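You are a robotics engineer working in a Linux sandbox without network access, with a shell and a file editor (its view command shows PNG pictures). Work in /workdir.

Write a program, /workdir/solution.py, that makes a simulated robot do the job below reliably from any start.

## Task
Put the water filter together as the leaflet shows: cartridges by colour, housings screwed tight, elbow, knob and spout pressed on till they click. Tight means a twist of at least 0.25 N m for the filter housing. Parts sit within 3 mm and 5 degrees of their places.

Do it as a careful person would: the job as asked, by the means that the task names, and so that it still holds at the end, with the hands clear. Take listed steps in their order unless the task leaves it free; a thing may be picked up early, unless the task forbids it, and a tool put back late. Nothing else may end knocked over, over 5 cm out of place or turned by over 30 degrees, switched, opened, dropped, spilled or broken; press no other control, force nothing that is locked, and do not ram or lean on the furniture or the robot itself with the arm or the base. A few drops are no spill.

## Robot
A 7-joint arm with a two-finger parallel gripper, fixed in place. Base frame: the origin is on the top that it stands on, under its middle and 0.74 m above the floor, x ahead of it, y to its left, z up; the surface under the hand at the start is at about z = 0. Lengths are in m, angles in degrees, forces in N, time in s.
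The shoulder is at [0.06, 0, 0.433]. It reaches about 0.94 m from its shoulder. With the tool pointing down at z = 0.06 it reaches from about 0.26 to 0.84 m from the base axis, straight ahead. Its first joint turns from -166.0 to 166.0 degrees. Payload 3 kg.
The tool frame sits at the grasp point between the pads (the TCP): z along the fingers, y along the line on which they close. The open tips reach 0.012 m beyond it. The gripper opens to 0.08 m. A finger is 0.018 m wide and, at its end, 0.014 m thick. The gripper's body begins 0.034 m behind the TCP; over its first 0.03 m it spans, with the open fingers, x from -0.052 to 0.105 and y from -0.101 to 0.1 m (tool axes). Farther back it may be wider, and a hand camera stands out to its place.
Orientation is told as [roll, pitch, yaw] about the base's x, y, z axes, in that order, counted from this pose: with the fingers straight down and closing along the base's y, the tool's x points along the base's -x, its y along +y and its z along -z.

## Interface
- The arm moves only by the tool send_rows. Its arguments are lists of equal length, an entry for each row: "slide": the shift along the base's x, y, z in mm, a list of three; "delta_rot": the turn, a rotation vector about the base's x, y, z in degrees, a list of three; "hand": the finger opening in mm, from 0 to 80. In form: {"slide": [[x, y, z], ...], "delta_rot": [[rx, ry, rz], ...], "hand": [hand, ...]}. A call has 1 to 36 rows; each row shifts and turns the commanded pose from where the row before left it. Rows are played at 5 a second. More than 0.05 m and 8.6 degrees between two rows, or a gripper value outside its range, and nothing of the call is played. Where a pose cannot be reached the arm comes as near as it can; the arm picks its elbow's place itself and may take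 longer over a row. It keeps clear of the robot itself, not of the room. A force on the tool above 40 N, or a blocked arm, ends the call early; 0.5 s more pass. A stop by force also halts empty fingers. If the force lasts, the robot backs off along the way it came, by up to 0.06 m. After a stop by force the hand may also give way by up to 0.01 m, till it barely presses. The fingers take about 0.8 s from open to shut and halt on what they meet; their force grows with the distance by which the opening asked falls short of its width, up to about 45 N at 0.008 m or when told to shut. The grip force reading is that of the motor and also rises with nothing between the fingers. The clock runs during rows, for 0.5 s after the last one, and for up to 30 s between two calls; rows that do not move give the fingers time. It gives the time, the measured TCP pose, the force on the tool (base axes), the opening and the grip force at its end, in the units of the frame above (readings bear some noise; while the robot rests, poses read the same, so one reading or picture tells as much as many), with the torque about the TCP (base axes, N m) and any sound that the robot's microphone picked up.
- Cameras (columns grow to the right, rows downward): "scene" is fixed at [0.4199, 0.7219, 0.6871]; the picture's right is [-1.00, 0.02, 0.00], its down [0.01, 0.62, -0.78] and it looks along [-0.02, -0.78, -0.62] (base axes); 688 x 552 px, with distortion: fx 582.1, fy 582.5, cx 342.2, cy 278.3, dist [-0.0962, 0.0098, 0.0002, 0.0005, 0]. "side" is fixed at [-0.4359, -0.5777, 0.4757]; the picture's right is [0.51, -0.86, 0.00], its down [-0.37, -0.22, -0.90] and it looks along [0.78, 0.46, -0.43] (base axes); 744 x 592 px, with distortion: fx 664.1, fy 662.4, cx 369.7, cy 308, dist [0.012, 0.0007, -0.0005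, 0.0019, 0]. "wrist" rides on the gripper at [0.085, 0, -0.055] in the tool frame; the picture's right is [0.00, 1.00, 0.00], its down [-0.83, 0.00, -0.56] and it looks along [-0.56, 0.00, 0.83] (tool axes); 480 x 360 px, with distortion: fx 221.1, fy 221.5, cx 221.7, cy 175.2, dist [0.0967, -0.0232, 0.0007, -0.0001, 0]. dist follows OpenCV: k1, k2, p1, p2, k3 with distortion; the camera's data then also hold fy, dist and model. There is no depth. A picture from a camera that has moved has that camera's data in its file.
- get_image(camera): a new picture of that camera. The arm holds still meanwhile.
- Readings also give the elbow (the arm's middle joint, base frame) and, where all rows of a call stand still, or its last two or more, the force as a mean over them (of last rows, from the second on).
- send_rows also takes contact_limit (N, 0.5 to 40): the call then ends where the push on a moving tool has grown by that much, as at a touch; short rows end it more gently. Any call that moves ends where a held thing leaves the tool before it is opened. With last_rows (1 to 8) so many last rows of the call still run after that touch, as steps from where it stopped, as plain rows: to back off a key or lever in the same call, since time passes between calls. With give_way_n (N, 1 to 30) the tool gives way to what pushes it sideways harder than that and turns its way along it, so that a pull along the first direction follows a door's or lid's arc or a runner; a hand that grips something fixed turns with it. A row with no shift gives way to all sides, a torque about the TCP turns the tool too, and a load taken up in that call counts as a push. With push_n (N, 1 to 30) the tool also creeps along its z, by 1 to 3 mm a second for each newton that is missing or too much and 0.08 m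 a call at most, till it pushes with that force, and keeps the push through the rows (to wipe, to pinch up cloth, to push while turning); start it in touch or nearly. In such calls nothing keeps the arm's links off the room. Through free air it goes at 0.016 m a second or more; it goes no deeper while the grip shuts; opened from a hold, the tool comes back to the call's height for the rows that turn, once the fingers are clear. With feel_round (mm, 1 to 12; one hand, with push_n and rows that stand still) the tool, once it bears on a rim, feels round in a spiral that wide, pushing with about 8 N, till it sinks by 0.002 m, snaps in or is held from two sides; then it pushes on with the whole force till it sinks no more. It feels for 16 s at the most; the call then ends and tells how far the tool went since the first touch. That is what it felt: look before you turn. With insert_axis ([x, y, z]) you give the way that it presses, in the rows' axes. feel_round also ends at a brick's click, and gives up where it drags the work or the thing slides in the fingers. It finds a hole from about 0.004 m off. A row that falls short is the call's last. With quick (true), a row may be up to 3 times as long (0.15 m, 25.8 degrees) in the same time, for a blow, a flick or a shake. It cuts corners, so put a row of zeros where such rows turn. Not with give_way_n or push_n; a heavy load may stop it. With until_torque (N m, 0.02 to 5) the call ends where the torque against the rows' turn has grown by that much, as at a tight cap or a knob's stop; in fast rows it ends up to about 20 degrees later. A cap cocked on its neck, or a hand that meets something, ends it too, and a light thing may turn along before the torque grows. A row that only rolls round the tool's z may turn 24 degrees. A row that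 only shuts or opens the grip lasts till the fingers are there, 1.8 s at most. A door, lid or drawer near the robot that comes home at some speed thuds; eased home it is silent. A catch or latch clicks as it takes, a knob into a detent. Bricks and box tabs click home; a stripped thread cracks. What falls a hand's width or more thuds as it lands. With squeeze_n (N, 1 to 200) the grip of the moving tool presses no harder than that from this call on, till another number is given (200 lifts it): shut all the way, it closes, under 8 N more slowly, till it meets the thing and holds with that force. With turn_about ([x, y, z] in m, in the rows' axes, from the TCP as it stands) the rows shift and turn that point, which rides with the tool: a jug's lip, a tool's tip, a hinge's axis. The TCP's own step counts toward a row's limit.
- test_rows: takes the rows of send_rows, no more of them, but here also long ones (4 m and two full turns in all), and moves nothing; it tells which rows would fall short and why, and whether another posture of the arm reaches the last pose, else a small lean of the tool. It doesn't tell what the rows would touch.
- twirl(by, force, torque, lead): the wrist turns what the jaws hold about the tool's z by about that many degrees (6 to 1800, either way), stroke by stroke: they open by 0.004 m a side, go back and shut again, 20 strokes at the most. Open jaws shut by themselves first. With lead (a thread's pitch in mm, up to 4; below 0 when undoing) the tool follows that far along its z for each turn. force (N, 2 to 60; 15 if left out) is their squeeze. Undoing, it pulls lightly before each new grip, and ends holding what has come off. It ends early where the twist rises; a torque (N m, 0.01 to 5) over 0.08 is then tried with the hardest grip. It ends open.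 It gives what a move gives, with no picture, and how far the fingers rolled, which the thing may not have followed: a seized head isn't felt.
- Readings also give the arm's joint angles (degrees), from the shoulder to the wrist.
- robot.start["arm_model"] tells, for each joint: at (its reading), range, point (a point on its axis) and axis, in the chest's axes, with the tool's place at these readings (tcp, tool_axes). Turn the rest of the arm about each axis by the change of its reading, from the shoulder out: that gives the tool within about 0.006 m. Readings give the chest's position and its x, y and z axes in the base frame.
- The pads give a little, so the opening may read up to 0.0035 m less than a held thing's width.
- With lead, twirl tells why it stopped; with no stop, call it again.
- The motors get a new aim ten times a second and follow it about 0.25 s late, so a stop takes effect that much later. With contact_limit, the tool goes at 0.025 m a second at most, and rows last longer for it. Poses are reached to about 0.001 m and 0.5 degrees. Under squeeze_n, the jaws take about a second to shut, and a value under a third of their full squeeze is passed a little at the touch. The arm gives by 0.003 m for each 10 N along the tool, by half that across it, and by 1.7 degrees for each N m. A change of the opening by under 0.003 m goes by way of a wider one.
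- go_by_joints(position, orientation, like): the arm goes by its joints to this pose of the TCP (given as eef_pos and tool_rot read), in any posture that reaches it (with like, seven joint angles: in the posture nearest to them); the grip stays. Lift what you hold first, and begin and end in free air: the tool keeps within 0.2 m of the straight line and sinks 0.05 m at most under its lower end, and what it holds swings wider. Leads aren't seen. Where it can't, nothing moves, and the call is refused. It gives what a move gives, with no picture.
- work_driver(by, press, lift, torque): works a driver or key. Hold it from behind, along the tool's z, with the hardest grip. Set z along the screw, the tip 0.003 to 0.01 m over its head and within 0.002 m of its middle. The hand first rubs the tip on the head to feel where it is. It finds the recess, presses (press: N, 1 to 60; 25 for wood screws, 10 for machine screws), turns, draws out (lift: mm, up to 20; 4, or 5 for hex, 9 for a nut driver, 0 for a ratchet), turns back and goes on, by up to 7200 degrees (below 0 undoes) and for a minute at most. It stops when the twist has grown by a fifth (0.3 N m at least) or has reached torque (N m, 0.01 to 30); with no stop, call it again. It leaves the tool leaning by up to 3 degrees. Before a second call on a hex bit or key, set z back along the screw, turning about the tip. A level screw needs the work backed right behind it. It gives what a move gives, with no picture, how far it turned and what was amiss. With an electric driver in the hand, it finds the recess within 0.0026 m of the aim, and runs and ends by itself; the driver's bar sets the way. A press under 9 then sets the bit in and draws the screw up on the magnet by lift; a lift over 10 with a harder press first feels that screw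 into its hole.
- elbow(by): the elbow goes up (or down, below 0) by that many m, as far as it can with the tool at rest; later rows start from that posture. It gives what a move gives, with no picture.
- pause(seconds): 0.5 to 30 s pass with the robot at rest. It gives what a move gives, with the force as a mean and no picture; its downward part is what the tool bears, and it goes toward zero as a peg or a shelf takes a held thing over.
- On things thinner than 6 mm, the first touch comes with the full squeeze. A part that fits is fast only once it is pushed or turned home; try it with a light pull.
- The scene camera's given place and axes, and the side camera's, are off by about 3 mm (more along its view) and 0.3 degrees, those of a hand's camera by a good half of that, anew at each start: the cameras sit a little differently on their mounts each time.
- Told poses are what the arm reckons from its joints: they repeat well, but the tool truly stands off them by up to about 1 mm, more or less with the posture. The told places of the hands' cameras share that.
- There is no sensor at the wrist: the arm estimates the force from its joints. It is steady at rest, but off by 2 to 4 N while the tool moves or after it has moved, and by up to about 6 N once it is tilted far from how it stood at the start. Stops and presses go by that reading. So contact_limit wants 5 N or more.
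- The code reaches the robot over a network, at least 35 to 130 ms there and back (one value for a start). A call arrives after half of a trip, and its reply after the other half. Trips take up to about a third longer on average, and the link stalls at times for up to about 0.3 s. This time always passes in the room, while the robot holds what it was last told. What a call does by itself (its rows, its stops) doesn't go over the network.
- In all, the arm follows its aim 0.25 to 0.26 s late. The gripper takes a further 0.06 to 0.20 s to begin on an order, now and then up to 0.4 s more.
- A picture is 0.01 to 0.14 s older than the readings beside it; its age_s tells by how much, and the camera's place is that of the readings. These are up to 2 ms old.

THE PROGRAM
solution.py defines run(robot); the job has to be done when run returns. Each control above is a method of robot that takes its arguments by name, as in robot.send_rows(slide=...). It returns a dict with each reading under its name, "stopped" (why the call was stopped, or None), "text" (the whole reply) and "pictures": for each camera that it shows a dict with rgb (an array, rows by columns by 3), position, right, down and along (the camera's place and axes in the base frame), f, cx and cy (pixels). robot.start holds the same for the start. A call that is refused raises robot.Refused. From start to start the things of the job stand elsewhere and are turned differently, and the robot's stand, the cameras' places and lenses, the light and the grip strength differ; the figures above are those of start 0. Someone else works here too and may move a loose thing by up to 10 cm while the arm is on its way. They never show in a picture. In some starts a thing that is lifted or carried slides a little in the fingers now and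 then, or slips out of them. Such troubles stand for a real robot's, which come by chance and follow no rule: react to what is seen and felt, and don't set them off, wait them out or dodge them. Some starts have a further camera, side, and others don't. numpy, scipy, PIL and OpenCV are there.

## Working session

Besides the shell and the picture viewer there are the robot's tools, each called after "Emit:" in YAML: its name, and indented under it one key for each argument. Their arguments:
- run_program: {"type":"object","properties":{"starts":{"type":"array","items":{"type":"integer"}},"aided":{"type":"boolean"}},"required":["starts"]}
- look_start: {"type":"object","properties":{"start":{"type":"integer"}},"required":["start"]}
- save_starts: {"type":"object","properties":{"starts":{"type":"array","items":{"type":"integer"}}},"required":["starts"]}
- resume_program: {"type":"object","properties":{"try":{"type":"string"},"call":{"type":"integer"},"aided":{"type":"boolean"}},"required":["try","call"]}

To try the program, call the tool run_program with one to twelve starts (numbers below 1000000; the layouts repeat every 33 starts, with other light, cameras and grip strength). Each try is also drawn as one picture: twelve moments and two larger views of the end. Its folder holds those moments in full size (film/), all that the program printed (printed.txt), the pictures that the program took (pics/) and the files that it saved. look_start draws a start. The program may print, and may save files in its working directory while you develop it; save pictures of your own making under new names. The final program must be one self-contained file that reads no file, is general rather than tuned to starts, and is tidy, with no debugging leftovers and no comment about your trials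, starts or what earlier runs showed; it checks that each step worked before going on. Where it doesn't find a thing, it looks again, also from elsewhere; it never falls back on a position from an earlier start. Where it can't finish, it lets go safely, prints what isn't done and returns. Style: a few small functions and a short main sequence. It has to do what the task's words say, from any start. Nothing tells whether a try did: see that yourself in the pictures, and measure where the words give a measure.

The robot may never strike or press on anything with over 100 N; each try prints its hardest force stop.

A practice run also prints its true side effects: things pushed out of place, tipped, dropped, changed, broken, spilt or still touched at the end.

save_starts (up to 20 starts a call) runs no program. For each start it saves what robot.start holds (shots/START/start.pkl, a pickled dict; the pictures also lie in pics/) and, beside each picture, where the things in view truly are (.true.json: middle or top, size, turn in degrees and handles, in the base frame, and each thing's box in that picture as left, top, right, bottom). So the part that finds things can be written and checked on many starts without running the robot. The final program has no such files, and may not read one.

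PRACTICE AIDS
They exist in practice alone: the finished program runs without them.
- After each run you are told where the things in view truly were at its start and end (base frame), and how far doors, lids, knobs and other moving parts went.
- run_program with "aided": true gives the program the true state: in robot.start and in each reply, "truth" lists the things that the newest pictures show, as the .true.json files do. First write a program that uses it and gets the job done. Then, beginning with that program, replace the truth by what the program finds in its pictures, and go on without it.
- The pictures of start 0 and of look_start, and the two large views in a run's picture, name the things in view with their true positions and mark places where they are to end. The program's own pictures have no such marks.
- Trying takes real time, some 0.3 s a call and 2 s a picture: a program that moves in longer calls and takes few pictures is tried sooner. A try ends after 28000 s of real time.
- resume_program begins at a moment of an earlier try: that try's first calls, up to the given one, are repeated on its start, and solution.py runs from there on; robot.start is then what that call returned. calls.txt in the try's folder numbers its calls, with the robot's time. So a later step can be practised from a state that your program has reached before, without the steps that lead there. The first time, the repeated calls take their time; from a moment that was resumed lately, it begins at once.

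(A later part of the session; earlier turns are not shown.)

```bash
cd /workdir; cat src/e_reach.py src/f_arm.py src/g_cell.py
```

```text
# ---------------------------------------------------------------- reaching

SHOULDER, UPPER_ARM, FOREARM, WRIST = np.array([(60, 0, 433), (82.5, 0, 316), (-82.5, 0, 384), (88, 0, -207)])
LOWEST, HIGHEST = np.array([(-164, -99, -164, 32, -164, -33, -209), (164, 99, 164, 174, 164, 179, 119)])
CAMERA = shift((85, 0, -55)) @ turn(Y, -34)
BLOCKED = 100       # costs from here on mean that it can't be done

# Balls (x, y, z, radius) that fill a finger, the rest of the hand, the forearm and its turning end.
FINGER_BALLS = np.array([(x, y, 12.3, 0) for x in (-9, 9) for y in (0, 13)]
                        + [(-2, 7, 4.5, 7), (2, 7, 4.5, 7), (0, 9.5, -8, 9), (0, 16, -23, 10)])
HAND_BALLS = np.array([(0, y, -56, 23) for y in span(82, 20.5)] + [(0, y, -92, 33) for y in span(70, 28)]
                      + [(x, y, z, 14) for x in (80, 95) for y in (-5, 5) for z in (-58, -76)]
                      + [(50, 0, -72, 18), (-42, 0, -57, 16), (-42, 0, -75, 16), (0, 0, -148, 54), (0, 0, -205, 60)]
                      + [(-20, -68, -119, 23), (20, -68, -119, 23), (0, -45, -125, 36)])
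ARM_BALLS = np.array([(0, 0, 0, 80), (-82, 0, 100, 70), (-82, 0, 200, 75), (-82, 0, 300, 75)])
WRIST_BALLS = np.array([(0, 0, 0, 72), (0, 75, 0, 62), (0, 88, -80, 40)])


def finger_balls(opening):
    return np.vstack([(FINGER_BALLS + (0, opening / 2, 0, 0)) * (1, side, 1, 1) for side in (1, -1)])


def forearm_and_tool(joints):
    q = np.moveaxis(joints, -1, 0)
    forearm = shift(SHOULDER) @ turn(Z, q[0]) @ turn(Y, q[1]) @ turn(Z, q[2]) @ shift(UPPER_ARM) @ turn(Y, q[3])
    wrist = forearm @ shift(FOREARM) @ turn(Z, q[4]) @ turn(Y, q[5] - 180)
    return forearm, wrist @ shift(WRIST) @ turn(Z, -q[6]) @ turn(Y, 180)


def joints_for(tool, roll):
    """The joint angles that reach a pose with the last joint at roll; nan where there are none."""
    wrist = tool @ turn(Y, 180) @ turn(Z, roll) @ shift(-WRIST)
    way = -place_of(inverse(wrist), SHOULDER)
    upper, fore = length(UPPER_ARM), length(FOREARM)
    with np.errstate(invalid="ignore"):
        bend = np.degrees(np.arccos((length(way) ** 2 - upper ** 2 - fore ** 2) / (2 * upper * fore))
                          + np.arcsin(UPPER_ARM[0] / upper) - np.arcsin(FOREARM[0] / fore))
        bent_way = place_of(turn(Y, -bend), UPPER_ARM) + FOREARM
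        nod = np.degrees(np.arctan2(-way[..., 0], way[..., 2]) - np.arccos(bent_way[..., 2] / length(way[..., ::2])))
    swing = heading((turn(Y, nod)[..., :3, :3] @ way[..., None])[..., 0] * bent_way[..., :1] * (1, -1, 1))
    shoulder = wrist @ turn(Y, -nod) @ turn(Z, -swing) @ turn(Y, -bend)
    side = np.where(shoulder[..., 2, :1] > 0, -1, 1)
    return np.stack(np.broadcast_arrays(heading(side * shoulder[..., :3, 2]), side[..., 0] * lean(shoulder),
                                        heading(side * shoulder[..., 2, :2] * (-1, 1)), bend, swing, (nod + 270) % 360 - 90, roll), -1)


def postures(tools):
    """For each row of tool poses: the least strain with which the arm passes them, and its joint angles."""
    joints = joints_for(tools[:, None], np.arange(LOWEST[6] + 4, HIGHEST[6], 6.)[:, None])
    margin = np.minimum(joints - LOWEST, HIGHEST - joints)
    strain = (np.where(margin > 1.5, 3 * np.exp(-np.abs(margin) / 5), BLOCKED).sum(-1)
              + np.nan_to_num((joints[..., 2] / 60) ** 2 + (joints[..., 4] / 70) ** 2)).max(-1)
    return strain.min(1), joints[np.arange(len(tools)), strain.argmin(1)]


def gaps(poses, balls, things, floor=0):
    """How far each of the balls, carried in each of the poses, stays from the table and the things."""
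    centres = apply(poses, balls[:, :3])
    radii = np.broadcast_to(balls[:, 3], centres.shape[:-1])
    gap = centres[..., 2] - radii - floor
    for thing in things:
        near = length(centres - thing.middle) < thing.shape.bound + radii + 40
        gap[near] = np.minimum(gap[near], thing.shape.distance(apply(inverse(thing.pose), centres[near])) - radii[near])
    return gap


def crowding(poses, balls, things, least, comfort, floor=0):
    """A cost that is small where the balls stay clear by more than the comfort, and rises steeply as they come to the least gap."""
    gap = gaps(poses, balls, things, floor).min(-1, initial=1e3)
    spare = (gap - least) / comfort
    return np.where(spare < 0, BLOCKED + least - gap, 4 * np.exp(-np.abs(spare)) + 20 * np.exp(-8 * np.abs(spare)))


def arm_crowding(joints, things):
    forearm, things = forearm_and_tool(joints)[0], [thing for thing in things if thing.kind is not COLUMN]
    return np.maximum(crowding(forearm, ARM_BALLS, things, 2, 14),
                      crowding(forearm @ shift(FOREARM) @ turn(Z, joints[..., 4]), WRIST_BALLS, things, 4, 18))


def way_in(tools):
    """The open hand comes and goes along its fingers."""
    return withdrawn(tools[..., None, :, :], [0, 12, 30, 55, 85])


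def way_out(tools, rise):
    """With a part, the hand first rises and then backs away."""
    return withdrawn(raised(tools[..., None, :, :], [rise / 2, rise, rise, rise]), [0, 0, 35, 70])


def effort(tools, opening, things, rise=0, load=np.zeros((0, 4)), held=np.eye(4)):
    """The cost of working at each tool pose, and the joint angles where the way in and the way out end.

    The load is the balls of a part, and held its pose in the hand.
    """
    cost, ends = np.full(len(tools), 1. * BLOCKED), np.zeros((len(tools), 2, 7))
    free = np.flatnonzero(gaps(tools, np.vstack([finger_balls(opening), HAND_BALLS]), []).min(-1) > .3)
    if len(free):
        come, leave = way_in(tools[free]), way_out(tools[free], rise)
        cost[free] = (crowding(come, finger_balls(opening), things, .3, 2).max(1)
                      + crowding(np.concatenate([come, leave], 1), HAND_BALLS, things, .5, 11).max(1)
                      + crowding(leave[:, 2:] @ np.broadcast_to(held, tools.shape)[free, None], load, things, 2, 5).max(1))
        free = free[cost[free] < BLOCKED]
    if len(free):
        come, leave = way_in(tools[free]), way_out(tools[free], rise)
        strain, joints = postures(np.stack([come[:, -1], leave[:, -1], tools[free]], 1))
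        cost[free] += strain + arm_crowding(np.nan_to_num(joints), things).max(1) + ((180 - lean(tools[free])) / 45) ** 2
        ends[free] = joints[:, :2]
    return cost, ends


def heights_over(joints):
    """Postures above this one with the tool turned alike, and last the folded arm."""
    tool = forearm_and_tool(joints)[1]
    rises = joints_for(raised(tool, [45, 90, 150, 220]), joints[6])
    lifts = np.array([(0, -a, 0, -b, 0, a + b, 0) for a in (0, 10, 22, 40) for b in (0, 14, 32)])
    folded = heading(place_of(tool) - SHOULDER), -25, 0, 135, 0, 70, joints[6]
    return np.vstack([rises[np.abs(rises - joints).max(1) < 50], joints + lifts[1:], folded])


def leg_costs(starts, ends, balls, things, ceiling):
    """The cost of going straight by the joints from each start to each end. A tight spot may always be left."""
    change = ends - starts[:, None]
    size = np.abs(change * (1, 1, 1, 1, .6, .6, .3)).max(-1)
    shares = np.linspace(0, 1, 2 + int(size.max() / 2.5))
    joints = starts[:, None, None] + change[:, :, None] * shares[:, None]
    tools = forearm_and_tool(joints)[1]
    crowd = crowding(tools, balls, things, 2, 14) + arm_crowding(joints, things)
    crowd = np.where(crowd <= crowd[..., :1], np.minimum(crowd, 15), crowd)[..., 1:]
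    height = np.maximum(tools[..., 2, 3].max(-1) - ceiling, 0)
    return (size > 0) * (.3 + size / 60 + height / 120 + 3 * crowd.max(-1) + crowd.mean(-1) * size / 8)


def route(start, goal, balls, things, ceiling):
    """The postures to pass on the way to the goal, rather below the ceiling. Where the plain ways are tight, others are tried at random."""
    dice, least, best = np.random.default_rng(0), 3 * BLOCKED, None
    for spread in (0, 5, 10, 10, 20, 20):
        ups, downs = (np.vstack([end, np.clip(dice.normal(heights_over(end), spread), LOWEST + 8, HIGHEST - 8)]) for end in (start, goal))
        cost = (leg_costs(start[None], ups, balls, things, ceiling).T + leg_costs(ups, downs, balls, things, ceiling)
                + leg_costs(downs, goal[None], balls, things, ceiling).T)
        up, down = np.unravel_index(cost.argmin(), cost.shape)
        if cost[up, down] < least:
            least, best = cost[up, down], [ups[up]] * bool(up) + [downs[down]] * bool(down) + [goal]
        if least < 20 + 3 * spread:
            break
    if not best:
        raise Trouble("there is no free way for the arm")
    return best


# ------------------------------------------------------------------ moving

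class Arm:
    """The robot's controls in mm, with its latest readings."""

    def __init__(self, robot):
        self.robot, self.opening, self.mount, self.clicks = robot, 80, np.eye(4), 0
        self.read(robot.start)

    def read(self, reply):
        self.tool = shift(np.array(reply["eef_pos"]) * 1000)
        self.tool[:3, :3] = Rotation.from_euler("xyz", reply["tool_rot"], degrees=True).as_matrix() * (-1, 1, -1)
        self.joints, self.width = np.array(reply["joint angles"]), reply["gripper_width"] * 1000
        self.push, self.stopped, self.text = reply["contact_force"][2], reply["stopped"], reply["text"]
        self.clicks += ("snap" in self.text) - ("pop" in self.text)
        self.rolled = reply.get("fingers rolled", 0)

    def call(self, control, **arguments):
        try:
            self.read(getattr(self.robot, control)(**arguments))
        except self.robot.Refused as refusal:
            raise Trouble(f"{control} was refused: {refusal}") from None

    def as_rows(self, steps):
        steps = np.array(steps, float)
        return dict(slide=steps[:, :3].tolist(), delta_rot=steps[:, 3:].tolist(), hand=[float(self.opening)] * len(steps))

    def rows_through(self, poses):
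        return self.as_rows([difference(a, b) for a, b in zip([self.tool, *poses], poses)])

    def grip(self, opening):
        if opening != self.opening:
            self.opening = opening
            self.nudge((0, 0, 0))
            if self.stopped:
                self.nudge((0, 0, 0))

    def nudge(self, vector):
        self.call("send_rows", **self.as_rows([(*vector, 0, 0, 0)]))

    def slide(self, goal, pace=20, **limits):
        """Goes straight to the goal, by the pace in each row."""
        way = difference(self.tool, goal)
        count = int(np.clip(np.ceil(max(length(way[:3]) / pace, length(way[3:]) / 6)), 1, 36))
        self.call("send_rows", **self.as_rows([way / count] * count), **limits)

    def glide(self, goal, pace=20):
        """As slide, where nothing should be in the way."""
        for _ in range(2):
            self.slide(goal, pace)
            if self.stopped:
                raise Trouble(f"the hand was stopped: {self.stopped}")
            if length(place_of(self.tool - goal)) < 3.5:
                return
        raise Trouble("the hand fell short")

    def can_pass(self, poses):
        return "every row is in reach" in self.robot.test_rows(**self.rows_through(poses))["text"]

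    def hop(self, goal):
        """Goes straight by the joints, in short stages; where the robot refuses one, the tool is led along that way."""
        count = int(np.ceil((np.abs(goal - self.joints) * (1, 1, 1, 1, 1, 1, .3)).max() / 45 - .02))
        for joints in np.linspace(self.joints, goal, count + 1)[1:]:
            tools = forearm_and_tool(np.linspace(self.joints, joints, 31))[1]
            angles = Rotation.from_matrix(tools[-1, :3, :3] * (-1, 1, -1)).as_euler("xyz", degrees=True)
            try:
                self.call("go_by_joints", position=(place_of(tools[-1]) / 1000).tolist(), orientation=angles.tolist(), like=joints.tolist())
            except Trouble:
                self.call("send_rows", **self.rows_through(tools[1:]))
            if self.stopped or length(place_of(self.tool - tools[-1])) > 15:
                raise Trouble(f"the arm was stopped: {self.stopped}")

    def view(self):
        return View(self.robot.get_image(camera="wrist")["pictures"]["wrist"], self.tool, self.width, self.mount)


class Cell:
    """What stands where, and the arm's moves and looks among it."""

    def __init__(self, robot):
        self.arm = Arm(robot)
        self.room = [Thing(STAND, np.eye(4)), Thing(COLUMN, np.eye(4))]
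        self.base = self.mat = self.held = None     # the held thing's pose is told in the tool's frame
        self.loose, self.fitted = [], []            # the fitted things' poses are told in the base's frame
        self.focus = None                           # the thing being worked on, where it last stood
        self.surveyed, self.fence = False, None    # the fence's lines enclose all that was found
        self.tried, self.balked = [], []            # tool poses of this attempt at a step, and of its failed attempts
        self.taken, self.glimpses = None, []        # the held thing's pose when it was taken, and the views of it since
        self.upset = set()                          # kinds of which a part has fallen or was found lying

    def things(self, *but):
        fitted = [Thing(thing.kind, self.base.pose @ thing.pose) for thing in self.fitted]
        return [thing for thing in (*self.room, self.mat, self.base, *self.loose, *fitted) if thing and thing not in but]

    def is_on_base(self, thing):
        x, y, _ = place_of(inverse(self.base.pose), thing.middle)
        return abs(x) < 190 and abs(y) < 72 and apply(thing.pose, thing.shape.rims)[:, 2].min() > 24

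    def misses(self, kind):
        return sum(thing.kind is kind for thing in (*self.fitted, *self.loose, self.held) if thing) < kind.count

    def take(self, thing, grip):
        """The closing pads have centred the thing; in the other ways it sits as the hand met it."""
        miss = difference(np.eye(4), inverse(self.arm.tool) @ thing.pose @ grip)
        self.taken, self.glimpses = twist(miss * (1, 0, 1, 0, 1, 1)) @ inverse(grip), []
        self.held = Thing(thing.kind, self.taken)
        if thing is self.base:
            self.base = None
        else:
            self.loose.remove(thing)

    def holds(self):
        """Whether a thing is still between the fingers. One that has slipped out is looked for below them, or on its seat."""
        if self.held and self.arm.width < 2:
            thing, (kind, seat) = self.leave(), STEPS[len(self.fitted)]
            self.upset.add(thing.kind)
            over_seat = thing.kind is kind and self.is_on_base(thing)
            thing.pose = raised(self.base.pose @ seat, kind.drop) if over_seat else raised(thing.pose, -place_of(thing.pose)[2])
        return bool(self.held)

    def in_hand(self):
        return [Thing(self.held.kind, self.arm.tool @ self.held.pose)] if self.held else []

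    def leave(self):
        thing, self.held = self.in_hand()[0], None
        if thing.kind is BASE:
            self.base = thing
        else:
            self.loose.append(thing)
        self.focus = thing
        return thing

    def load(self):
        """The balls of the held thing in the tool's frame."""
        if not self.held:
            return np.zeros((0, 4))
        return np.c_[apply(self.held.pose, self.held.shape.balls[:, :3]), self.held.shape.balls[:, 3]]

    def hand(self, opening=0):
        """The balls of the hand, of all that its fingers may sweep, and of its load."""
        openings = [self.arm.width] if self.held else np.linspace(0, max(opening, self.arm.width), 3)
        return np.vstack([*map(finger_balls, openings), HAND_BALLS, self.load()])

    def reluctance(self, tools):
        """A cost for each tool pose that is like one which has failed before."""
        return sum(20 * (np.abs((tools - balked) * (1, 1, 1, .003)).max((1, 2)) < .3) for balked in self.balked)

    def travel(self, goal):
        try:
            for joints in route(self.arm.joints, goal, self.hand(), self.things(), 200 if self.held else 900):
                self.arm.hop(joints)
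        except Trouble:
            self.balked.append(forearm_and_tool(goal)[1])
            raise

    def view_from(self, joints):
        self.travel(joints)
        if not self.held:
            self.arm.grip(80)
        return self.arm.view()

    def look_at(self, point, distance, earlier=()):
        """A view of the point from about that far, from another side than the earlier views."""
        yaw, slant, far = grid(np.arange(0, 360, 20), (-10, 12, 25, 38, 52), np.array([1, 1.3, 1.7, 2.2]) * distance).T
        cameras = shift(point) @ turn(Z, yaw) @ withdrawn(turn(Y, 180 - slant), far)
        tools, eyes = cameras @ inverse(CAMERA), place_of(cameras)
        things, unknown = self.things(), 180 * any(kind.tall and self.misses(kind) for kind in PARTS)
        cost, joints = postures(tools[:, None])
        joints = np.nan_to_num(joints[:, 0])
        cost += crowding(tools, self.hand(80), things, 20, 15) + crowding(tools, self.hand(80), [], 10, 5, unknown) + arm_crowding(joints, things)
        cost += np.abs(joints - self.arm.joints).max(1) / 70 + 6 * far / distance + ((slant - 30) / 20) ** 2 + self.reluctance(tools)
        blockers = [thing for thing in things if thing.shape.distance(apply(inverse(thing.pose), [point]))[0] > 3]
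        for spot in point + circle(12, (0, 120, 240)) + 5 * Z:
            cost += 4 * hidden(np.tile(spot, (len(eyes), 1)), eyes, blockers)
        for view in earlier:
            cost += 8 * np.exp(-(length(unit(eyes - point) - unit(place_of(view.pose) - point)) / .45) ** 2)
        if cost.min() > BLOCKED:
            raise Trouble("there is no place to look from")
        return self.view_from(joints[cost.argmin()])

    def inspect(self, points, distance=210):
        views = []
        for point in points:
            views.append(self.look_at(point, distance, views))
        return views
```

```bash
cd /workdir; cat dev/x4.py; cat dev/rec.py; for s in 104 108 148 151 152 153 154 155; do echo "== $s"; grep -a PECK runs/028_start$s/log.txt | grep -av "def " | cut -c1-200 | head -20; done
```

```text
# screen repeats, then spout true-up trials
cell=S.Cell(R); st.most=10
S.achieve(cell,S.make_room)
cell.fitted=[S.Thing(k,s.copy()) for k,s in S.STEPS[:12]]
kind,seat=S.STEPS[12]
for rep in range(4):
    goals=S.turnings(kind,cell.base.pose@seat)
    thing=S.choose(cell,kind,seat,goals); views=S.locate(cell,thing)
    S.fetch(cell,thing,views,goals); S.set_in(cell,seat)
S.achieve(cell,S.fit,kind,seat)
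S.achieve(cell,S.fit,*S.STEPS[13]); S.achieve(cell,S.fit,*S.STEPS[14])
tu=S.true_up; done=[]
def trial(cell,goal,beside,S=S,st=st,tu=tu,done=done):
    tu(cell,goal,beside)
    if done: return
    done.append(1)
    for d in (0,1.5,-1.5,2.5,-2.5):
        arm=cell.arm; g=goal@S.shift((d,0,12))
        h=S.descend(cell,g,6,8,2); off=S.place_of(S.inverse(goal)@arm.tool@cell.held.pose)
        st.log('PECK',d,'height %.1f'%(h+12),'off %.1f %.1f'%tuple(off[:2]))
        arm.glide(S.raised(arm.tool,22))
        if d!=-2.5:
            cell.held.pose=S.turn(S.Y,0)@cell.held.pose
            b=beside
            for behind,height in (b+8,35),(b+8,8),(b-4.5,8): arm.slide(goal@S.shift((-behind,0,height))@S.inverse(cell.held.pose),3,contact_limit=12)
            poses=S.turn(S.Y,S.span(10,.1))@cell.held.pose
            cell.held.pose=poses[S.np.abs(S.place_of(S.inverse(goal)@arm.tool@poses,9*S.Z)[:,0]+b).argmin()]
            for behind in b+5,0: arm.glide(goal@S.shift((-behind,0,35))@S.inverse(cell.held.pose),8)
S.true_up=trial
S.achieve(cell,S.fit,*S.STEPS[15])
print('done')
"""dev wrapper: logs calls and saves views"""
import sys,pickle,time,traceback,types,os,copy
import numpy as np
def load(src):
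    m=types.ModuleType('sol'); sys.modules['sol']=m; exec(compile(src,'sol.py','exec'),m.__dict__); return m
def J(v,f='%.1f'): return ' '.join(f%x for x in np.ravel(v))
def wrap(S,robot):
    f=open('log.txt','w'); st=types.SimpleNamespace(n=0,truth=robot.start.get('truth'),t0=time.time(),clock=0,calls=0,cell=None,troubles=0,most=16,limit=3900)
    def log(*a): print('%6.1f'%st.clock,*a,file=f,flush=True)
    def P(T): return J(T[:3,3])+' lean %.1f yaw %.1f'%(min(S.lean(T),180-S.lean(T)) if T[2,2]<-.3 else S.lean(T),S.heading(T[:3,1])-90)
    S.log=log; S.P=P
    class R:
        Refused=robot.Refused; start=robot.start
        def __getattr__(s,name):
            def call(**kw):
                st.calls+=1
                if time.time()-st.t0>st.limit: raise RuntimeError('dev time')
                try: r=getattr(robot,name)(**kw)
                except robot.Refused as e: log('REFUSED',name,str(e)[:200],'from',J(st.cell.arm.joints,'%.0f'),'to',J(kw.get('like',[]),'%.0f')); raise
                if r.get('truth'): st.truth=r['truth']
                if name=='get_image':
                    st.n+=1; a=st.cell.arm
                    pickle.dump(dict(r['pictures']['wrist'],tool=a.tool,width=a.width,mount=a.mount.copy(),truth=r.get('truth')),open(f'w_{st.n:03d}.pkl','wb')); log(f'#{st.calls} view',st.n)
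                elif name=='test_rows':
                    if 'every row' not in r['text']: log('TEST',r['text'][:200].replace('\n','|'))
                else:
                    st.clock=r['clock']
                    ex=[l.replace('the commanded pose is now the measured one','').replace('the force on the tool','F')[:150] for l in r['text'].split('\n') if l.split(':')[0] not in('clock','eef_pos','tool_rot','contact_force','ft_torque','gripper_width','finger_force','joint angles','elbow','chest position','chest axes') and not l.startswith(('joints allow','stops so far','mean force'))]
                    what=J(np.sum(kw['slide'],0))+' n%d'%len(kw['slide']) if name=='send_rows' else 'dq %.0f'%np.abs(np.array(r['joint angles'])-kw['like']).max() if name=='go_by_joints' else str(kw)
                    log(f'#{st.calls}',name[:4],what,'| p',J(np.array(r['eef_pos'])*1000),'r',J(r['tool_rot'],'%.0f'),'F',J(r['contact_force'],'%.0f'),'w %.1f'%(r['gripper_width']*1000),*ex)
                return r
            return call
    init=S.Cell.__init__
    def init2(s,r): init(s,r); st.cell=s
    S.Cell.__init__=init2
    ti=S.Trouble.__init__
    def ti2(s,*a):
        log('TROUBLE',*a); Exception.__init__(s,*a); st.troubles+=1
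        if st.troubles>st.most: raise RuntimeError('dev stop')
    S.Trouble.__init__=ti2
    def state(name):
        c=st.cell; d=lambda t:t and (t.kind.name,t.pose.copy(),t.likeness)
        pickle.dump(dict(room=[d(t) for t in c.room],base=d(c.base),mat=d(c.mat),held=d(c.held),loose=[d(t) for t in c.loose],fitted=[d(t) for t in c.fitted],mount=c.arm.mount.copy(),joints=c.arm.joints,calls=st.calls,n=st.n),open(name+'.pkl','wb'))
    def show(x):
        if isinstance(x,S.Thing): return f'<{x.kind.name} {P(x.pose)} L{x.likeness:.2f}>'
        if isinstance(x,S.Kind): return x.name
        if isinstance(x,np.ndarray): return P(x) if x.shape==(4,4) else J(x) if x.size<8 else ''
        if isinstance(x,(float,np.floating)): return '%.2f'%x
        if isinstance(x,(bool,int,str,np.bool_)): return str(x)
        if isinstance(x,tuple): return ' '.join(map(show,x))
        return ''
    def trace(name,after=None):
        if not hasattr(S,name): return
        fn=getattr(S,name)
        def g(*a,**k):
            t=time.process_time(); r=fn(*a,**k); log('>>',name,*map(show,a),'->',show(r),'(%.0fs)'%(time.process_time()-t))
            if after: after()
            return r
        setattr(S,name,g)
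    def parts():
        for t in st.cell.loose: log('     ',show(t))
    trace('refit_held',lambda:log('   held',J(S.difference(np.eye(4),st.cell.held.pose)[:3]),'lean',P(st.cell.arm.tool@st.cell.held.pose))); trace('refit_base',lambda:log('   base',P(st.cell.base.pose))); trace('find_parts',parts); trace('find_base'); trace('find_leaflet'); trace('find_wall'); trace('turned_about'); trace('calibrate',lambda:log('mount',J(S.difference(np.eye(4),st.cell.arm.mount),'%.2f')))
    trace('survey',lambda:state('survey_%d'%st.calls))
    for n in('plan_grip','plan_seat','refit','seated_error','better_place','move_base','tighten','pick','set_in','scrutinise','is_seated','lower','coax_seal','make_room','find_again','set_down','back_off','reposition','free_spot','follow_base','press','choose','points_right'): trace(n)
    trace('fit',lambda:(state('fit_%02d'%len(st.cell.fitted)),log('   TRUE',*[t['name'][-9:]+' '+J(np.array(t['centre'])*1000,'%.0f') for t in st.truth or () if np.hypot(*(np.array(t['centre'])*1000-st.cell.base.pose[:3,3])[:2])<170])))
    st.state=state; st.log=log
    return R(),st
== 104
 645.0 PECK 0 height 11.6 off -0.1 0.2
 658.7 PECK 1.5 height 10.8 off 1.0 0.4
 673.0 PECK -1.5 height 11.9 off -0.7 0.8
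 686.7 PECK 2.5 height 14.9 off 1.7 -0.0
 700.6 PECK -2.5 height 15.0 off -3.5 -0.2
== 108
 714.3 PECK 0 height 11.2 off -0.0 0.8
 728.1 PECK 1.5 height 12.6 off 0.8 0.4
 742.6 PECK -1.5 height 10.9 off -1.2 0.4
 756.7 PECK 2.5 height 11.6 off 1.0 0.4
 771.0 PECK -2.5 height 14.3 off -2.7 -0.3
== 148
 694.9 PECK 0 height 10.4 off -0.3 0.9
 708.9 PECK 1.5 height 11.4 off 0.4 1.2
 723.2 PECK -1.5 height 11.6 off -1.0 0.8
 736.9 PECK 2.5 height 10.5 off 1.7 0.1
 750.9 PECK -2.5 height 12.3 off -1.4 0.2
== 151
 502.5 PECK 0 height 10.7 off -0.2 0.4
 516.0 PECK 1.5 height 10.8 off 0.6 -0.6
 529.4 PECK -1.5 height 12.0 off -1.0 -0.2
 542.9 PECK 2.5 height 11.2 off 1.3 0.2
 556.3 PECK -2.5 height 10.5 off -1.9 0.6
== 152
 519.2 PECK 0 height 11.1 off -0.6 0.1
 533.7 PECK 1.5 height 11.3 off 0.5 0.2
 547.2 PECK -1.5 height 10.4 off -0.7 -0.2
 560.8 PECK 2.5 height 17.2 off 3.6 0.3
 575.0 PECK -2.5 height 11.5 off -2.3 0.5
== 153
1007.3 PECK 0 height 10.0 off 0.2 0.2
1021.0 PECK 1.5 height 10.5 off 1.0 0.6
1035.2 PECK -1.5 height 10.5 off 0.1 0.9
1048.7 PECK 2.5 height 10.9 off 1.8 0.7
1062.2 PECK -2.5 height 10.9 off -1.7 0.9
== 154
 607.6 PECK 0 height 11.4 off -0.2 0.1
 622.6 PECK 1.5 height 11.0 off 1.1 -0.2
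 637.4 PECK -1.5 height 10.6 off -0.4 0.2
 651.8 PECK 2.5 height 11.0 off 2.5 -0.5
 665.8 PECK -2.5 height 11.1 off -1.5 -0.2
== 155
 681.6 PECK 0 height 10.8 off 0.1 0.3
 695.2 PECK 1.5 height 10.7 off 1.2 0.6
 709.0 PECK -1.5 height 14.6 off -1.2 -0.1
 722.5 PECK 2.5 height 11.2 off 2.1 0.7
 736.2 PECK -2.5 height 10.4 off -1.9 0.6
```

```bash
cd /workdir; for s in 120 111; do echo "== $s"; grep -av "exec\|cell=S.Cell" runs/028_start$s/log.txt | tail -48 | cut -c1-210 | head -36; done
```

```text
== 120
 449.4 >> refit_base   ->  (0s)
 449.4    base 219.8 314.7 -1.1 lean 0.0 yaw -46.5
 449.4 >> refit_held   ->  (0s)
 449.4    held 21.7 -0.6 27.4 lean 93.2 464.1 118.3 lean 0.3 yaw -16.7
 451.1 #275 send 31.8 -32.2 -53.9 n4 | p 124.5 432.9 100.1 r 0 -40 -46 F 1 2 -0 w 11.7
 451.1 #276 view 74
 451.1 >> refit_base   ->  (0s)
 451.1    base 220.5 314.4 -1.1 lean 0.0 yaw -46.4
 451.1 >> refit_held   ->  (0s)
 451.1    held 20.5 -0.3 28.5 lean 126.4 430.8 65.1 lean 2.3 yaw -16.2
 452.1 #277 send 0.4 -0.4 -5.7 n1 | p 124.6 432.0 94.2 r -0 -38 -47 F 3 1 -1 w 11.7
 453.0 #278 send 0.3 0.7 -3.8 n2 | p 125.7 433.1 90.2 r -0 -38 -47 F 2 -1 -0 w 11.7
 455.9 #279 send -0.8 -0.4 -19.8 n10 | p 124.3 432.8 72.6 r -0 -38 -47 F 0 2 1 w 11.7 stopped in row 10: F changed by as much as was asked; the commanded pose now lies on the row's line, as far along as the too
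 455.9 >> lower   False ->  (0s)
 457.2 #280 send 0.0 0.0 0.0 n1 | p 124.4 432.7 72.6 r -0 -38 -47 F 0 2 0 w 19.7
 458.8 #281 send -35.9 38.4 66.8 n5 | p 88.5 471.5 139.5 r -0 -38 -47 F 0 4 1 w 19.7
 458.8 >> set_in  -150.0 12.0 37.5 lean 0.0 yaw 0.0 -> <screen 125.2 431.3 37.6 lean 0.4 yaw -16.6 L0.00> (1s)
 458.8 >> choose  screen -150.0 12.0 37.5 lean 0.0 yaw 0.0  -> <screen 125.2 431.3 37.6 lean 0.4 yaw -16.6 L0.00> (0s)
 461.4 #282 go_b dq 3 | p 117.9 471.7 168.4 r 0 -4 -80 F 1 1 -1 w 19.7
 463.0 #283 send 0.0 0.0 0.0 n1 | p 118.2 471.8 168.3 r 0 -4 -80 F 1 0 -0 w 80.1
 463.0 #284 view 75
 465.9 #285 go_b dq 1 | p 186.3 482.8 218.2 r 0 -4 -140 F -0 1 -2 w 80.1
 465.9 #286 view 76
 465.9 >> refit_base   ->  (0s)
 465.9    base 219.5 314.2 -1.1 lean 0.0 yaw -46.4
 465.9 >> scrutinise  <screen 125.2 431.3 37.6 lean 0.4 yaw -16.6 L0.00> -> <screen 124.4 431.4 36.1 lean 0.4 yaw -21.2 L0.61>  (2s)
 465.9 >> plan_grip  <screen 124.4 431.4 36.1 lean 0.4 yaw -21.2 L0.00>  -> -1.8 0.7 35.4 lean 40.0 yaw -20.0 12 90.3 34.0 5.7 118.2 -32.5 64.3 -199.0 (3s)
 470.3 #287 send 0.0 0.0 0.0 n1 | p 186.2 482.8 218.1 r 0 -4 -140 F 0 1 -1 w 22.8
 473.4 #288 go_b dq 0 | p 81.9 469.9 136.2 r -1 -40 -41 F 2 2 -0 w 22.8
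 473.4 #290 view 77
 474.9 #291 send 29.3 -26.2 -45.4 n4 | p 110.8 442.9 91.4 r -0 -40 -41 F 1 3 -0 w 22.8
 474.9 #292 view 78
 477.0 #293 send 12.4 -9.9 -19.7 n7 | p 123.5 433.4 71.8 r -0 -40 -41 F 1 3 1 w 22.8
 478.0 #294 send 0.0 0.0 0.0 n1 | p 123.5 433.2 71.6 r -0 -40 -41 F 1 3 1 w 20.1
 479.2 #295 send 0.0 0.0 0.0 n1 | p 123.5 433.2 71.6 r -0 -40 -41 F 1 3 1 w 23.0
 479.2 TROUBLE the grip missed the screen
== 111
 304.1    base 134.6 328.9 -0.0 lean 0.0 yaw -3.4
 304.1 >> refit_held   ->  (0s)
 304.1    held 10.8 0.4 32.7 lean -34.5 362.6 132.2 lean 0.2 yaw -222.9
 305.9 #187 send 20.1 -12.6 -66.8 n4 | p -15.6 350.3 99.7 r -0 -20 -33 F -2 0 0 w 11.6
 305.9 #188 view 58
 305.9 >> refit_base   ->  (0s)
 305.9    base 134.0 328.8 -0.0 lean 0.0 yaw -3.5
 305.9 >> refit_held   ->  (0s)
 305.9    held 10.9 0.4 32.7 lean -14.4 349.8 65.2 lean 0.4 yaw -223.5
 306.9 #189 send -0.5 -0.1 -4.7 n1 | p -15.9 350.3 95.6 r 0 -20 -33 F -1 -0 1 w 11.6
 308.1 #190 send -0.1 -0.2 -4.6 n3 | p -15.6 350.3 90.8 r 0 -20 -33 F -1 -1 0 w 11.6
 311.0 #191 send -0.4 -0.2 -19.8 n10 | p -16.0 350.3 72.1 r 0 -20 -33 F -2 -0 0 w 11.6 stopped in row 10: F changed by as much as was asked; the commanded pose now lies on the row's line, as far along as the to
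 311.0 >> lower   False ->  (0s)
 312.5 #192 send 0.0 0.0 0.0 n1 | p -15.9 350.3 72.0 r 0 -20 -33 F -1 -0 0 w 19.5
 314.2 #193 send -24.4 16.0 79.8 n5 | p -40.3 365.6 151.4 r 0 -20 -33 F 0 1 -0 w 19.5
 314.2 >> set_in  -150.0 12.0 37.5 lean 0.0 yaw 0.0 -> <screen -14.8 350.1 37.5 lean 0.1 yaw -223.5 L0.00> (1s)
 314.2 >> choose  screen -150.0 12.0 37.5 lean 0.0 yaw 0.0  -> <screen -14.8 350.1 37.5 lean 0.1 yaw -223.5 L0.00> (0s)
 316.3 #194 go_b dq 3 | p -35.1 385.7 167.8 r 0 -4 -60 F 0 -0 -0 w 19.5
 317.7 #195 send 0.0 0.0 0.0 n1 | p -35.2 385.8 167.8 r -0 -4 -60 F 0 -0 -0 w 79.5
 317.7 #196 view 59
 320.6 #197 go_b dq 1 | p 43.8 452.3 194.1 r 0 -18 -120 F -1 0 -0 w 79.5
 320.6 #198 view 60
 320.6 >> refit_base   ->  (0s)
 320.6    base 134.7 328.6 -0.0 lean 0.0 yaw -3.3
 320.6 >> scrutinise  <screen -14.8 350.1 37.5 lean 0.1 yaw -223.5 L0.00> -> <screen -15.1 349.3 36.5 lean 0.1 yaw -222.0 L0.57>  (3s)
 320.6 >> plan_grip  <screen -15.1 349.3 36.5 lean 0.1 yaw -222.0 L0.00>  -> 1.0 0.2 34.7 lean 20.0 yaw -170.0 12 106.8 15.1 1.1 147.8 -23.1 34.8 -199.0 (2s)
 324.7 #199 send 0.0 0.0 0.0 n1 | p 43.6 452.2 194.1 r 0 -18 -120 F -1 -0 -1 w 23.1
 326.9 #200 go_b dq 3 | p 40.0 499.5 347.6 r -0 -18 -117 F 0 1 -2 w 23.1
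 328.7 #201 go_b dq 3 | p -41.0 365.2 151.0 r 0 -20 -32 F -2 1 1 w 23.1
 328.7 #203 view 61
 330.4 #204 send 18.1 -10.9 -56.2 n4 | p -22.7 354.7 95.6 r -0 -20 -32 F -1 1 -0 w 23.1
 330.4 #205 view 62
 332.6 #206 send 7.0 -4.9 -24.3 n7 | p -15.3 349.4 70.6 r 0 -20 -32 F -2 1 -0 w 23.1
 333.6 #207 send 0.0 0.0 0.0 n1 | p -15.3 349.3 70.6 r 0 -20 -32 F -2 1 0 w 19.8
 334.9 #208 send 0.0 0.0 0.0 n1 | p -15.3 349.3 70.6 r 0 -20 -32 F -2 1 -0 w 22.8
 334.9 TROUBLE the grip missed the screen
```

```bash
cd /workdir; cat src/c_vision.py src/d_finding.py
```

```text
# ------------------------------------------------------------------ seeing

FINGER_CORNERS = np.array([(x, y, z) for x in (-11, 11) for y, z in ((-1, 13.5), (16, 13.5), (31, -15), (31, -50), (3, -50))])


class View:
    """A picture of the wrist camera with its geometry."""

    def __init__(self, picture, tool, opening, mount):
        self.told = shift(np.array(picture["position"]) * 1000)
        axes = np.transpose([picture[name] for name in ("right", "down", "along")])
        self.told[:3, :3] = Rotation.from_matrix(axes).as_matrix()
        self.mount, self.tool = mount, tool
        self.focal = np.array([picture["f"], picture.get("fy", picture["f"])])
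        self.centre = np.array([picture["cx"], picture["cy"]])
        self.lens = np.array(picture.get("dist", np.zeros(5)))
        self.rgb = cv2.GaussianBlur(picture["rgb"].astype(np.float32), (0, 0), .7)
        tone = np.log(self.rgb + 6)
        self.tone = tone - np.median(tone[tone.sum(2) >= np.median(tone.sum(2))], 0)
        self.open = np.zeros(self.rgb.shape[:2], np.float32)
        self.open[4:-18, 4:-4] = 1
        for side in (1, -1):
            corners = self.project(apply(tool, (FINGER_CORNERS + Y * opening / 2) * (1, side, 1)))
            cv2.fillConvexPoly(self.open, cv2.convexHull(corners.astype(np.int32)), 0)
        self.grain = grain_of(self.tone) * self.open[..., None]

    @property
    def pose(self):
        return self.told @ self.mount

    def project(self, points):
        local = apply(inverse(self.pose), points)
        flat = np.clip(local[..., :2] / np.maximum(local[..., 2:], 1), -1.5, 1.5)
        k1, k2, p1, p2, k3 = self.lens
        r2 = np.minimum(length(flat)[..., None] ** 2, 2.5)
        return self.centre + self.focal * (flat * (1 + r2 * (k1 + r2 * (k2 + r2 * k3))) + r2 * (p2, p1)
                                           + 2 * flat * (flat @ (p2, p1))[..., None])

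    def rays(self, pixels):
        matrix = np.array([[self.focal[0], 0, self.centre[0]], [0, self.focal[1], self.centre[1]], Z])
        flat = cv2.undistortPoints(pixels.reshape(-1, 1, 2), matrix, self.lens).reshape(-1, 2)
        return unit(np.c_[flat, np.ones(len(flat))] @ self.pose[:3, :3].T)

    def sees(self, points, others=()):
        """The pixels of the points, and which of them are in sight."""
        pixels = self.project(points)
        shows = sample(self.open, pixels) > .99
        shows[shows] = ~hidden(np.asarray(points)[shows], place_of(self.pose), others)
        return pixels, shows

    def outline(self, shape, poses, others=(), every=1):
        """For a shape in some poses: its edge points, their pixels and normals, and which show."""
        local, tangents, shows = shape.outline(apply(inverse(poses), [place_of(self.pose)]), every)
        pixels, clear = self.sees(apply(poses, local), others)
        along = unit(self.project(apply(poses, local + .1 * tangents)) - pixels)
        return local, pixels, along[..., ::-1] * (1, -1), shows & clear


def hidden(points, eyes, things):
    """Whether any of the things stands between each point and its eye."""
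    covered, eyes = np.zeros(len(points), bool), np.broadcast_to(eyes, points.shape)
    if things:
        middles, sight = np.array([thing.middle for thing in things]), unit(points - eyes)
        aside = dot(middles, middles)[:, None] - 2 * middles @ eyes.T + dot(eyes, eyes) - (middles @ sight.T - dot(eyes, sight)) ** 2
        for thing, near in zip(things, aside < np.array([[thing.shape.bound ** 2] for thing in things])):
            if near.any():
                back = inverse(thing.pose)
                covered[near] |= thing.shape.hides(apply(back, points[near]), apply(back, eyes[near]))
    return covered


def sample(image, pixels):
    rows = pixels.astype(np.float32).reshape(len(pixels), -1, 2)
    return cv2.remap(image, rows, None, cv2.INTER_LINEAR).reshape(pixels.shape[:-1] + image.shape[2:])


def grain_of(tone):
    """The direction of the edge at each pixel as a doubled angle, of length near 1 where it is clear."""
    gx, gy = (cv2.Sobel(tone, -1, *order, scale=1 / 8) for order in ((1, 0), (0, 1)))
    xx, yy, xy = dot(gx, gx), dot(gy, gy), dot(gx, gy)
    return np.dstack([xx - yy, 2 * xy]) / (xx + yy + .07 ** 2)[..., None]


def doubled(normals):
    return np.stack([normals[..., 0] ** 2 - normals[..., 1] ** 2, 2 * normals[..., 0] * normals[..., 1]], -1)


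def match(shape, poses, views, others=()):
    """How well the shape's edges agree with the pictures in each pose: 0 for chance, 1 for a full match."""
    if len(poses) > 500:
        return np.concatenate([match(shape, some, views, others) for some in np.array_split(poses, len(poses) // 500 + 1)])
    every = 1 + 2 * (len(shape.edges[0]) // 120) if len(poses) > 100 else 1
    agreement, count = np.zeros(len(poses)), 12
    for view in views:
        _, pixels, normals, shows = view.outline(shape, poses, others, every)
        agreement += (dot(sample(view.grain, pixels), doubled(normals)) * shows).sum(-1)
        count += shows.sum(-1)
    return agreement / count


def nearest_edges(view, pixels, normals, reach):
    """How far along its normal the picture's edge lies from each pixel, and how clear that edge is."""
    steps = span(reach + .75, .25)
    profile = sample(view.rgb, pixels[:, None] + steps[:, None] * normals[:, None])
    slope = length(profile[:, 4:] - profile[:, :-4])
    steps, rows = steps[2:-2], np.arange(len(pixels))
    peaks = (slope[:, 1:-1] > slope[:, :-2]) & (slope[:, 1:-1] >= slope[:, 2:])
    k = (slope[:, 1:-1] * peaks / (1 + (steps[1:-1] / reach) ** 2)).argmax(1) + 1
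    before, top, after = slope[rows, k - 1], slope[rows, k], slope[rows, k + 1]
    offsets = steps[k] + np.clip((after - before) / (2 * top - before - after + 1e-6), -1, 1) / 8
    agreement = dot(sample(view.grain, pixels + offsets[:, None] * normals), doubled(normals))
    return offsets, np.maximum(agreement, 0) * peaks.any(1)


def refine(shape, pose, views, spread, axes=None, others=(), mount_spread=None):
    """Fits a pose to the pictures' edges, and with mount_spread the camera's mount as well.

    The spread tells how far the pose may be off along and about the axes, which
    are the base frame's at the shape's middle if none are given.
    """
    axes = shift(place_of(pose, shape.middle)) if axes is None else axes
    spread = np.r_[spread, np.zeros(6) if mount_spread is None else mount_spread]
    mount, fit = views[0].mount.copy(), np.zeros(12)
    for reach in (4, 3, 2.5, 2, 1.5, 1.5):
        trials = (fit + np.vstack([np.zeros(12), np.eye(12) * .01])) * spread
        poses = axes @ twist(trials[:, :6]) @ inverse(axes) @ pose
        rows = [np.zeros((0, 14))]
        for view in views:
            local, pixels, normals, shows = view.outline(shape, poses[0], others)
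            if shows.any():
                seen = view.pose @ inverse(view.told @ mount @ twist(trials[:, 6:])) @ poses
                slopes = dot(view.project(apply(seen[1:], local)) - pixels, normals).T / .01
                rows.append(np.c_[(slopes[shows], *nearest_edges(view, pixels[shows], normals[shows], reach))])
        slopes, offsets, clarity = np.split(np.vstack(rows), [12, 13], 1)
        step = np.zeros(12)
        for scale in (reach / 2, reach / 3, reach / 4):
            weighted = slopes.T * (clarity / (1 + ((offsets - slopes @ step[:, None]) / scale) ** 2)).T
            step = np.linalg.solve(weighted @ slopes + np.eye(12), weighted @ offsets[:, 0] - fit)
        fit += step
        views[0].mount[:] = mount @ twist((fit * spread)[6:])
    return axes @ twist((fit * spread)[:6]) @ inverse(axes) @ pose


# ----------------------------------------------------------------- finding

def facing(views, point, others=(), count=4):
    """The nearest of the views that have the point in sight."""
    seeing = [view for view in views if view.sees([point], others)[1][0]]
    return sorted(seeing, key=lambda view: length(place_of(view.pose) - point))[:count]


def off_colour(tone, colour):
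    miss = tone - colour
    shade = miss @ np.full((3, 1), 1 / 3)
    return length(np.where((colour == BLACK) & (shade > 0), .7, .3) * shade + (miss - shade) / (.45 + length(colour - np.mean(colour))))


def hue_of(colour):
    return unit(np.subtract(colour, np.mean(colour) * (colour not in (WHITE, BLACK))))


def mean_seen(measure, points, views, others, unseen=0):
    """For each row of points, the mean of a measure of their tone in the views that show them."""
    total, count = unseen / 10, .1
    for view in views:
        pixels, shows = view.sees(points, others)
        total += (measure(sample(view.tone, pixels)) * shows).sum(-1)
        count += shows.sum(-1)
    return total / count


def likeness(kind, poses, views, others=()):
    """The match of the edges, less what the colour is off and less stray edges close by."""
    score = match(kind.shape, poses, views, others)
    if kind.halo:
        score -= .7 * match(kind.halo, poses, views, others)
    if kind.colour:
        points = apply(poses, circle(kind.patch[0], range(0, 360, 60)) + kind.patch[1] * Z)
        score -= mean_seen(lambda tone: np.clip(off_colour(tone, kind.colour) - .3, 0, .5), points, views, others, .3)
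    if kind.blot:
        colour, _, spot = kind.blot
        score += mean_seen(lambda tone: np.clip(tone @ hue_of(colour), 0, .25) - .1, apply(poses, [spot]), views, others)
    return score


def ring_cue(radius):
    offsets = grid(*[span(2 * round(radius / 2) + 4, 2)] * 2)
    weights = np.exp(-((length(offsets) - radius) / 1.8) ** 2)
    kernel = (doubled(unit(offsets)) * weights[:, None] / weights.sum()).reshape(round(len(offsets) ** .5), -1, 2)

    def cue(tone, shows):
        grain = grain_of(tone) * shows[..., None]
        return sum(cv2.filter2D(grain[..., k], -1, kernel[..., k].T) for k in (0, 1))
    return cue


def blob_cue(colour, radius):
    def cue(tone, shows):
        tint = tone @ hue_of(colour)
        ground = cv2.morphologyEx(np.where(shows, tint, 9), cv2.MORPH_OPEN, np.ones((radius + 7, radius + 7)))
        return cv2.GaussianBlur(np.maximum(tint - ground, 0) * shows, (0, 0), 1 + radius / 6)
    return cue


def sites(cue, views, region, level, count, others=()):
    """The places of a flat region (middle, reach) where the cue is strongest at that level above it."""
    middle, reach = region
    axis = span(reach, 8)
    points = (grid(axis, axis, [level]) + middle).reshape(len(axis), -1, 3)
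    total, seen = np.zeros((2, 4 * len(axis), 4 * len(axis)))
    for view in views:
        pixels, shows = view.sees(points, others)
        weights = shows * np.maximum(1 - length(points - place_of(view.pose)) / 900, 0)
        for window in ndimage.find_objects(np.ceil(weights).astype(int)):
            fine = tuple(slice(4 * part.start, 4 * part.stop) for part in window)
            fine_pixels, fine_weights = (cv2.resize(image[window], None, fx=4, fy=4) for image in (pixels, weights))
            total[fine] += cue(sample(view.tone, fine_pixels), fine_weights > 0) * fine_weights
            seen[fine] += fine_weights
    strength = total / (seen + .25)
    peaks = (strength == ndimage.maximum_filter(strength, 13)) & (strength > .03)
    places = np.c_[points[0, 0, :2] + 2 * np.argwhere(peaks) - 3, np.full(peaks.sum(), middle[2])]
    strength = strength[peaks] * (gaps(shift(places + 20 * Z), POINT, others)[:, 0] > 5)
    return places[[k for k in np.argsort(-strength)[:count] if strength[k] > .25 * strength.max()]]


def climb(kind, poses, views, spread, others=()):
    """The thing that fits the pictures best near any of these poses."""
    dice = np.random.default_rng(0)
    for scale in (1, .6, .35, 0):
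        best = poses[np.argsort(-likeness(kind, poses, views))[:10]]
        axes = shift(place_of(best, kind.shape.middle * Z))
        steps = twist(dice.normal(0, scale, (20 * len(best), 6)) * spread).reshape(20, -1, 4, 4)
        poses = np.concatenate([best, *(axes @ steps @ inverse(axes) @ best)])
    pose = refine(kind.shape, best[likeness(kind, best, views, others).argmax()], views, spread, others=others)
    return Thing(kind, pose, likeness(kind, pose[None], views, others)[0])


def best_of(things):
    return max(things, key=lambda thing: thing.likeness, default=None)


def rests(kind, tumbles, spot, reach=0):
    """The poses in which a part may stand or lie on the table or the mat, with that spot of it near the origin."""
    poses = np.concatenate([turn(Z, SPINS if tip or not kind.round else [0]) @ turn(Y, tip) @ turn(Z, roll) for roll, tip in tumbles])
    poses = poses @ shift(-np.array(spot))
    poses = raised(poses, -apply(poses, kind.shape.rims)[..., 2].min(1))
    offsets = span(4 * round(kind.shape.bound / 28) + reach, 4)
    return (shift(grid(offsets, offsets, kind.floors))[:, None] @ poses).reshape(-1, 4, 4)


def settle(kind, poses, views, others=()):
    """As climb, for a part that most likely rests squarely but may lean on something."""
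    square = climb(kind, poses, views, (2.5, 2.5, 0, 0, 0, 5), others)
    if square.likeness > .15:
        leaning = climb(kind, square.pose[None], views, (2, 2, 3, 10, 10, 5), others)
        if leaning.likeness > square.likeness + (.06 if length(leaning.pose[:3, 2] - square.pose[:3, 2]) > .15 else .15):
            return leaning
    return square


def sightings(kind, views, region, others, fallen=False):
    """Things of this kind that the views may show in the region."""
    searches = []
    if kind.ring:
        radius, height = kind.ring
        searches += [(ring_cue(radius), floor + height, rests(kind, [UPRIGHT], Z)) for floor in kind.floors[:3 if fallen else 1]]
    if kind.tumbles and (fallen or not kind.tall):
        colour, radius, spot = kind.blot or (kind.colour, min(kind.patch[0] + 7, 21), kind.patch[1] * Z)
        searches += [(blob_cue(colour, radius), 20, rests(kind, [UPRIGHT, *kind.tumbles], spot))]
    leads = []
    for cue, level, poses in searches:
        for site in sites(cue, views, region, level, 16, others):
            if seeing := facing(views, site + 25 * Z, others):
                scores = likeness(kind, shift(site) @ poses, seeing[:3])
                leads.append((scores.max(), shift(site) @ poses[np.argsort(-scores)[:60]], seeing))
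    leads = sorted(leads, key=lambda lead: -lead[0])[:kind.count + 3]
    return [settle(kind, poses, seeing, others) for _, poses, seeing in leads]


def turned_about(kind, places, offsets, views):
    """A large thing that has one of the offsets at one of the places."""
    poses = (turn(Z, np.arange(0, 360, 3))[:, None] @ shift(-np.array(offsets))).reshape(-1, 4, 4)
    return best_of(climb(kind, shift(place) @ poses, seeing, (2, 2, 0, 0, 0, 1))
                   for place in places if (seeing := facing(views, place)))


def landmarks(views):
    """Points in space that one view and the next both show."""
    sift, found, points = cv2.SIFT_create(contrastThreshold=.02), [], []
    for view in views:
        keys, looks = sift.detectAndCompute(view.rgb.mean(2).astype(np.uint8), view.open.astype(np.uint8))
        if keys:
            found.append((place_of(view.pose), view.rays(np.array([key.pt for key in keys])), looks))
    for (eye, rays, looks), (next_eye, next_rays, next_looks) in zip(found, found[1:]):
        for pair in cv2.BFMatcher(crossCheck=True).match(looks, next_looks):
            ray, next_ray = rays[pair.queryIdx], next_rays[pair.trainIdx]
            normal = np.cross(ray, next_ray)
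            way = np.cross(next_eye - eye, next_ray) @ normal / (normal @ normal + 1e-9)
            if way > 0 and abs(unit(normal) @ (next_eye - eye)) < 3:
                points.append(eye + way * ray)
    return np.reshape(points, (-1, 3))


def find_leaflet(views):
    """The plane, leaning back by 30 degrees, that holds most of the landmarks above the table."""
    points = landmarks(views)
    points = points[(points[:, 2] > 20) & (points[:, 2] < 300)]
    if len(points) < 20:
        return None
    frames = turn(Z, np.arange(360)) @ turn(Y, 30)
    local = apply(inverse(frames), points)
    counts = np.array([(np.abs(depths[::5, None] - depths) < 4).sum(1) for depths in local[..., 0]])
    frame, anchor = np.unravel_index(counts.argmax(), counts.shape)
    members = np.abs(local[frame, :, 0] - local[frame, 5 * anchor, 0]) < 4
    middle = place_of(frames[frame], np.median(local[frame, members], 0))
    foot = middle - frames[frame, :3, 2] * middle[2] / frames[frame, 2, 2]
    return climb(LEAFLET, shift(foot) @ frames[frame] @ shift(np.outer(span(90, 2), Y)), views, (1.5, 1.5, 0, 0, 0, .5))


def find_wall(views, mat, others):
    """The wall rises behind the table's far edge, which runs along the mat."""
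    poses = mat.pose @ shift(np.outer(np.arange(300, 700, 2), Y))
    scores = match(WALL.shape, poses, views, others)
    return Thing(WALL, poses[np.argmax(scores > .5 * scores.max())], scores.max())


def find_spout(views, mat, others):
    poses = mat.pose @ shift(SPOUT_HOLDER) @ turn(Z, np.arange(0, 360, 2)) @ turn(Y, 2)
    seeing = [view for view in views if view.sees(apply(poses[0], [(0, 0, 40), (0, 0, 150)]))[1].any()]
    return [climb(SPOUT, poses, seeing, (1, 1, .5, .7, .7, 2), others)] if seeing else []
```

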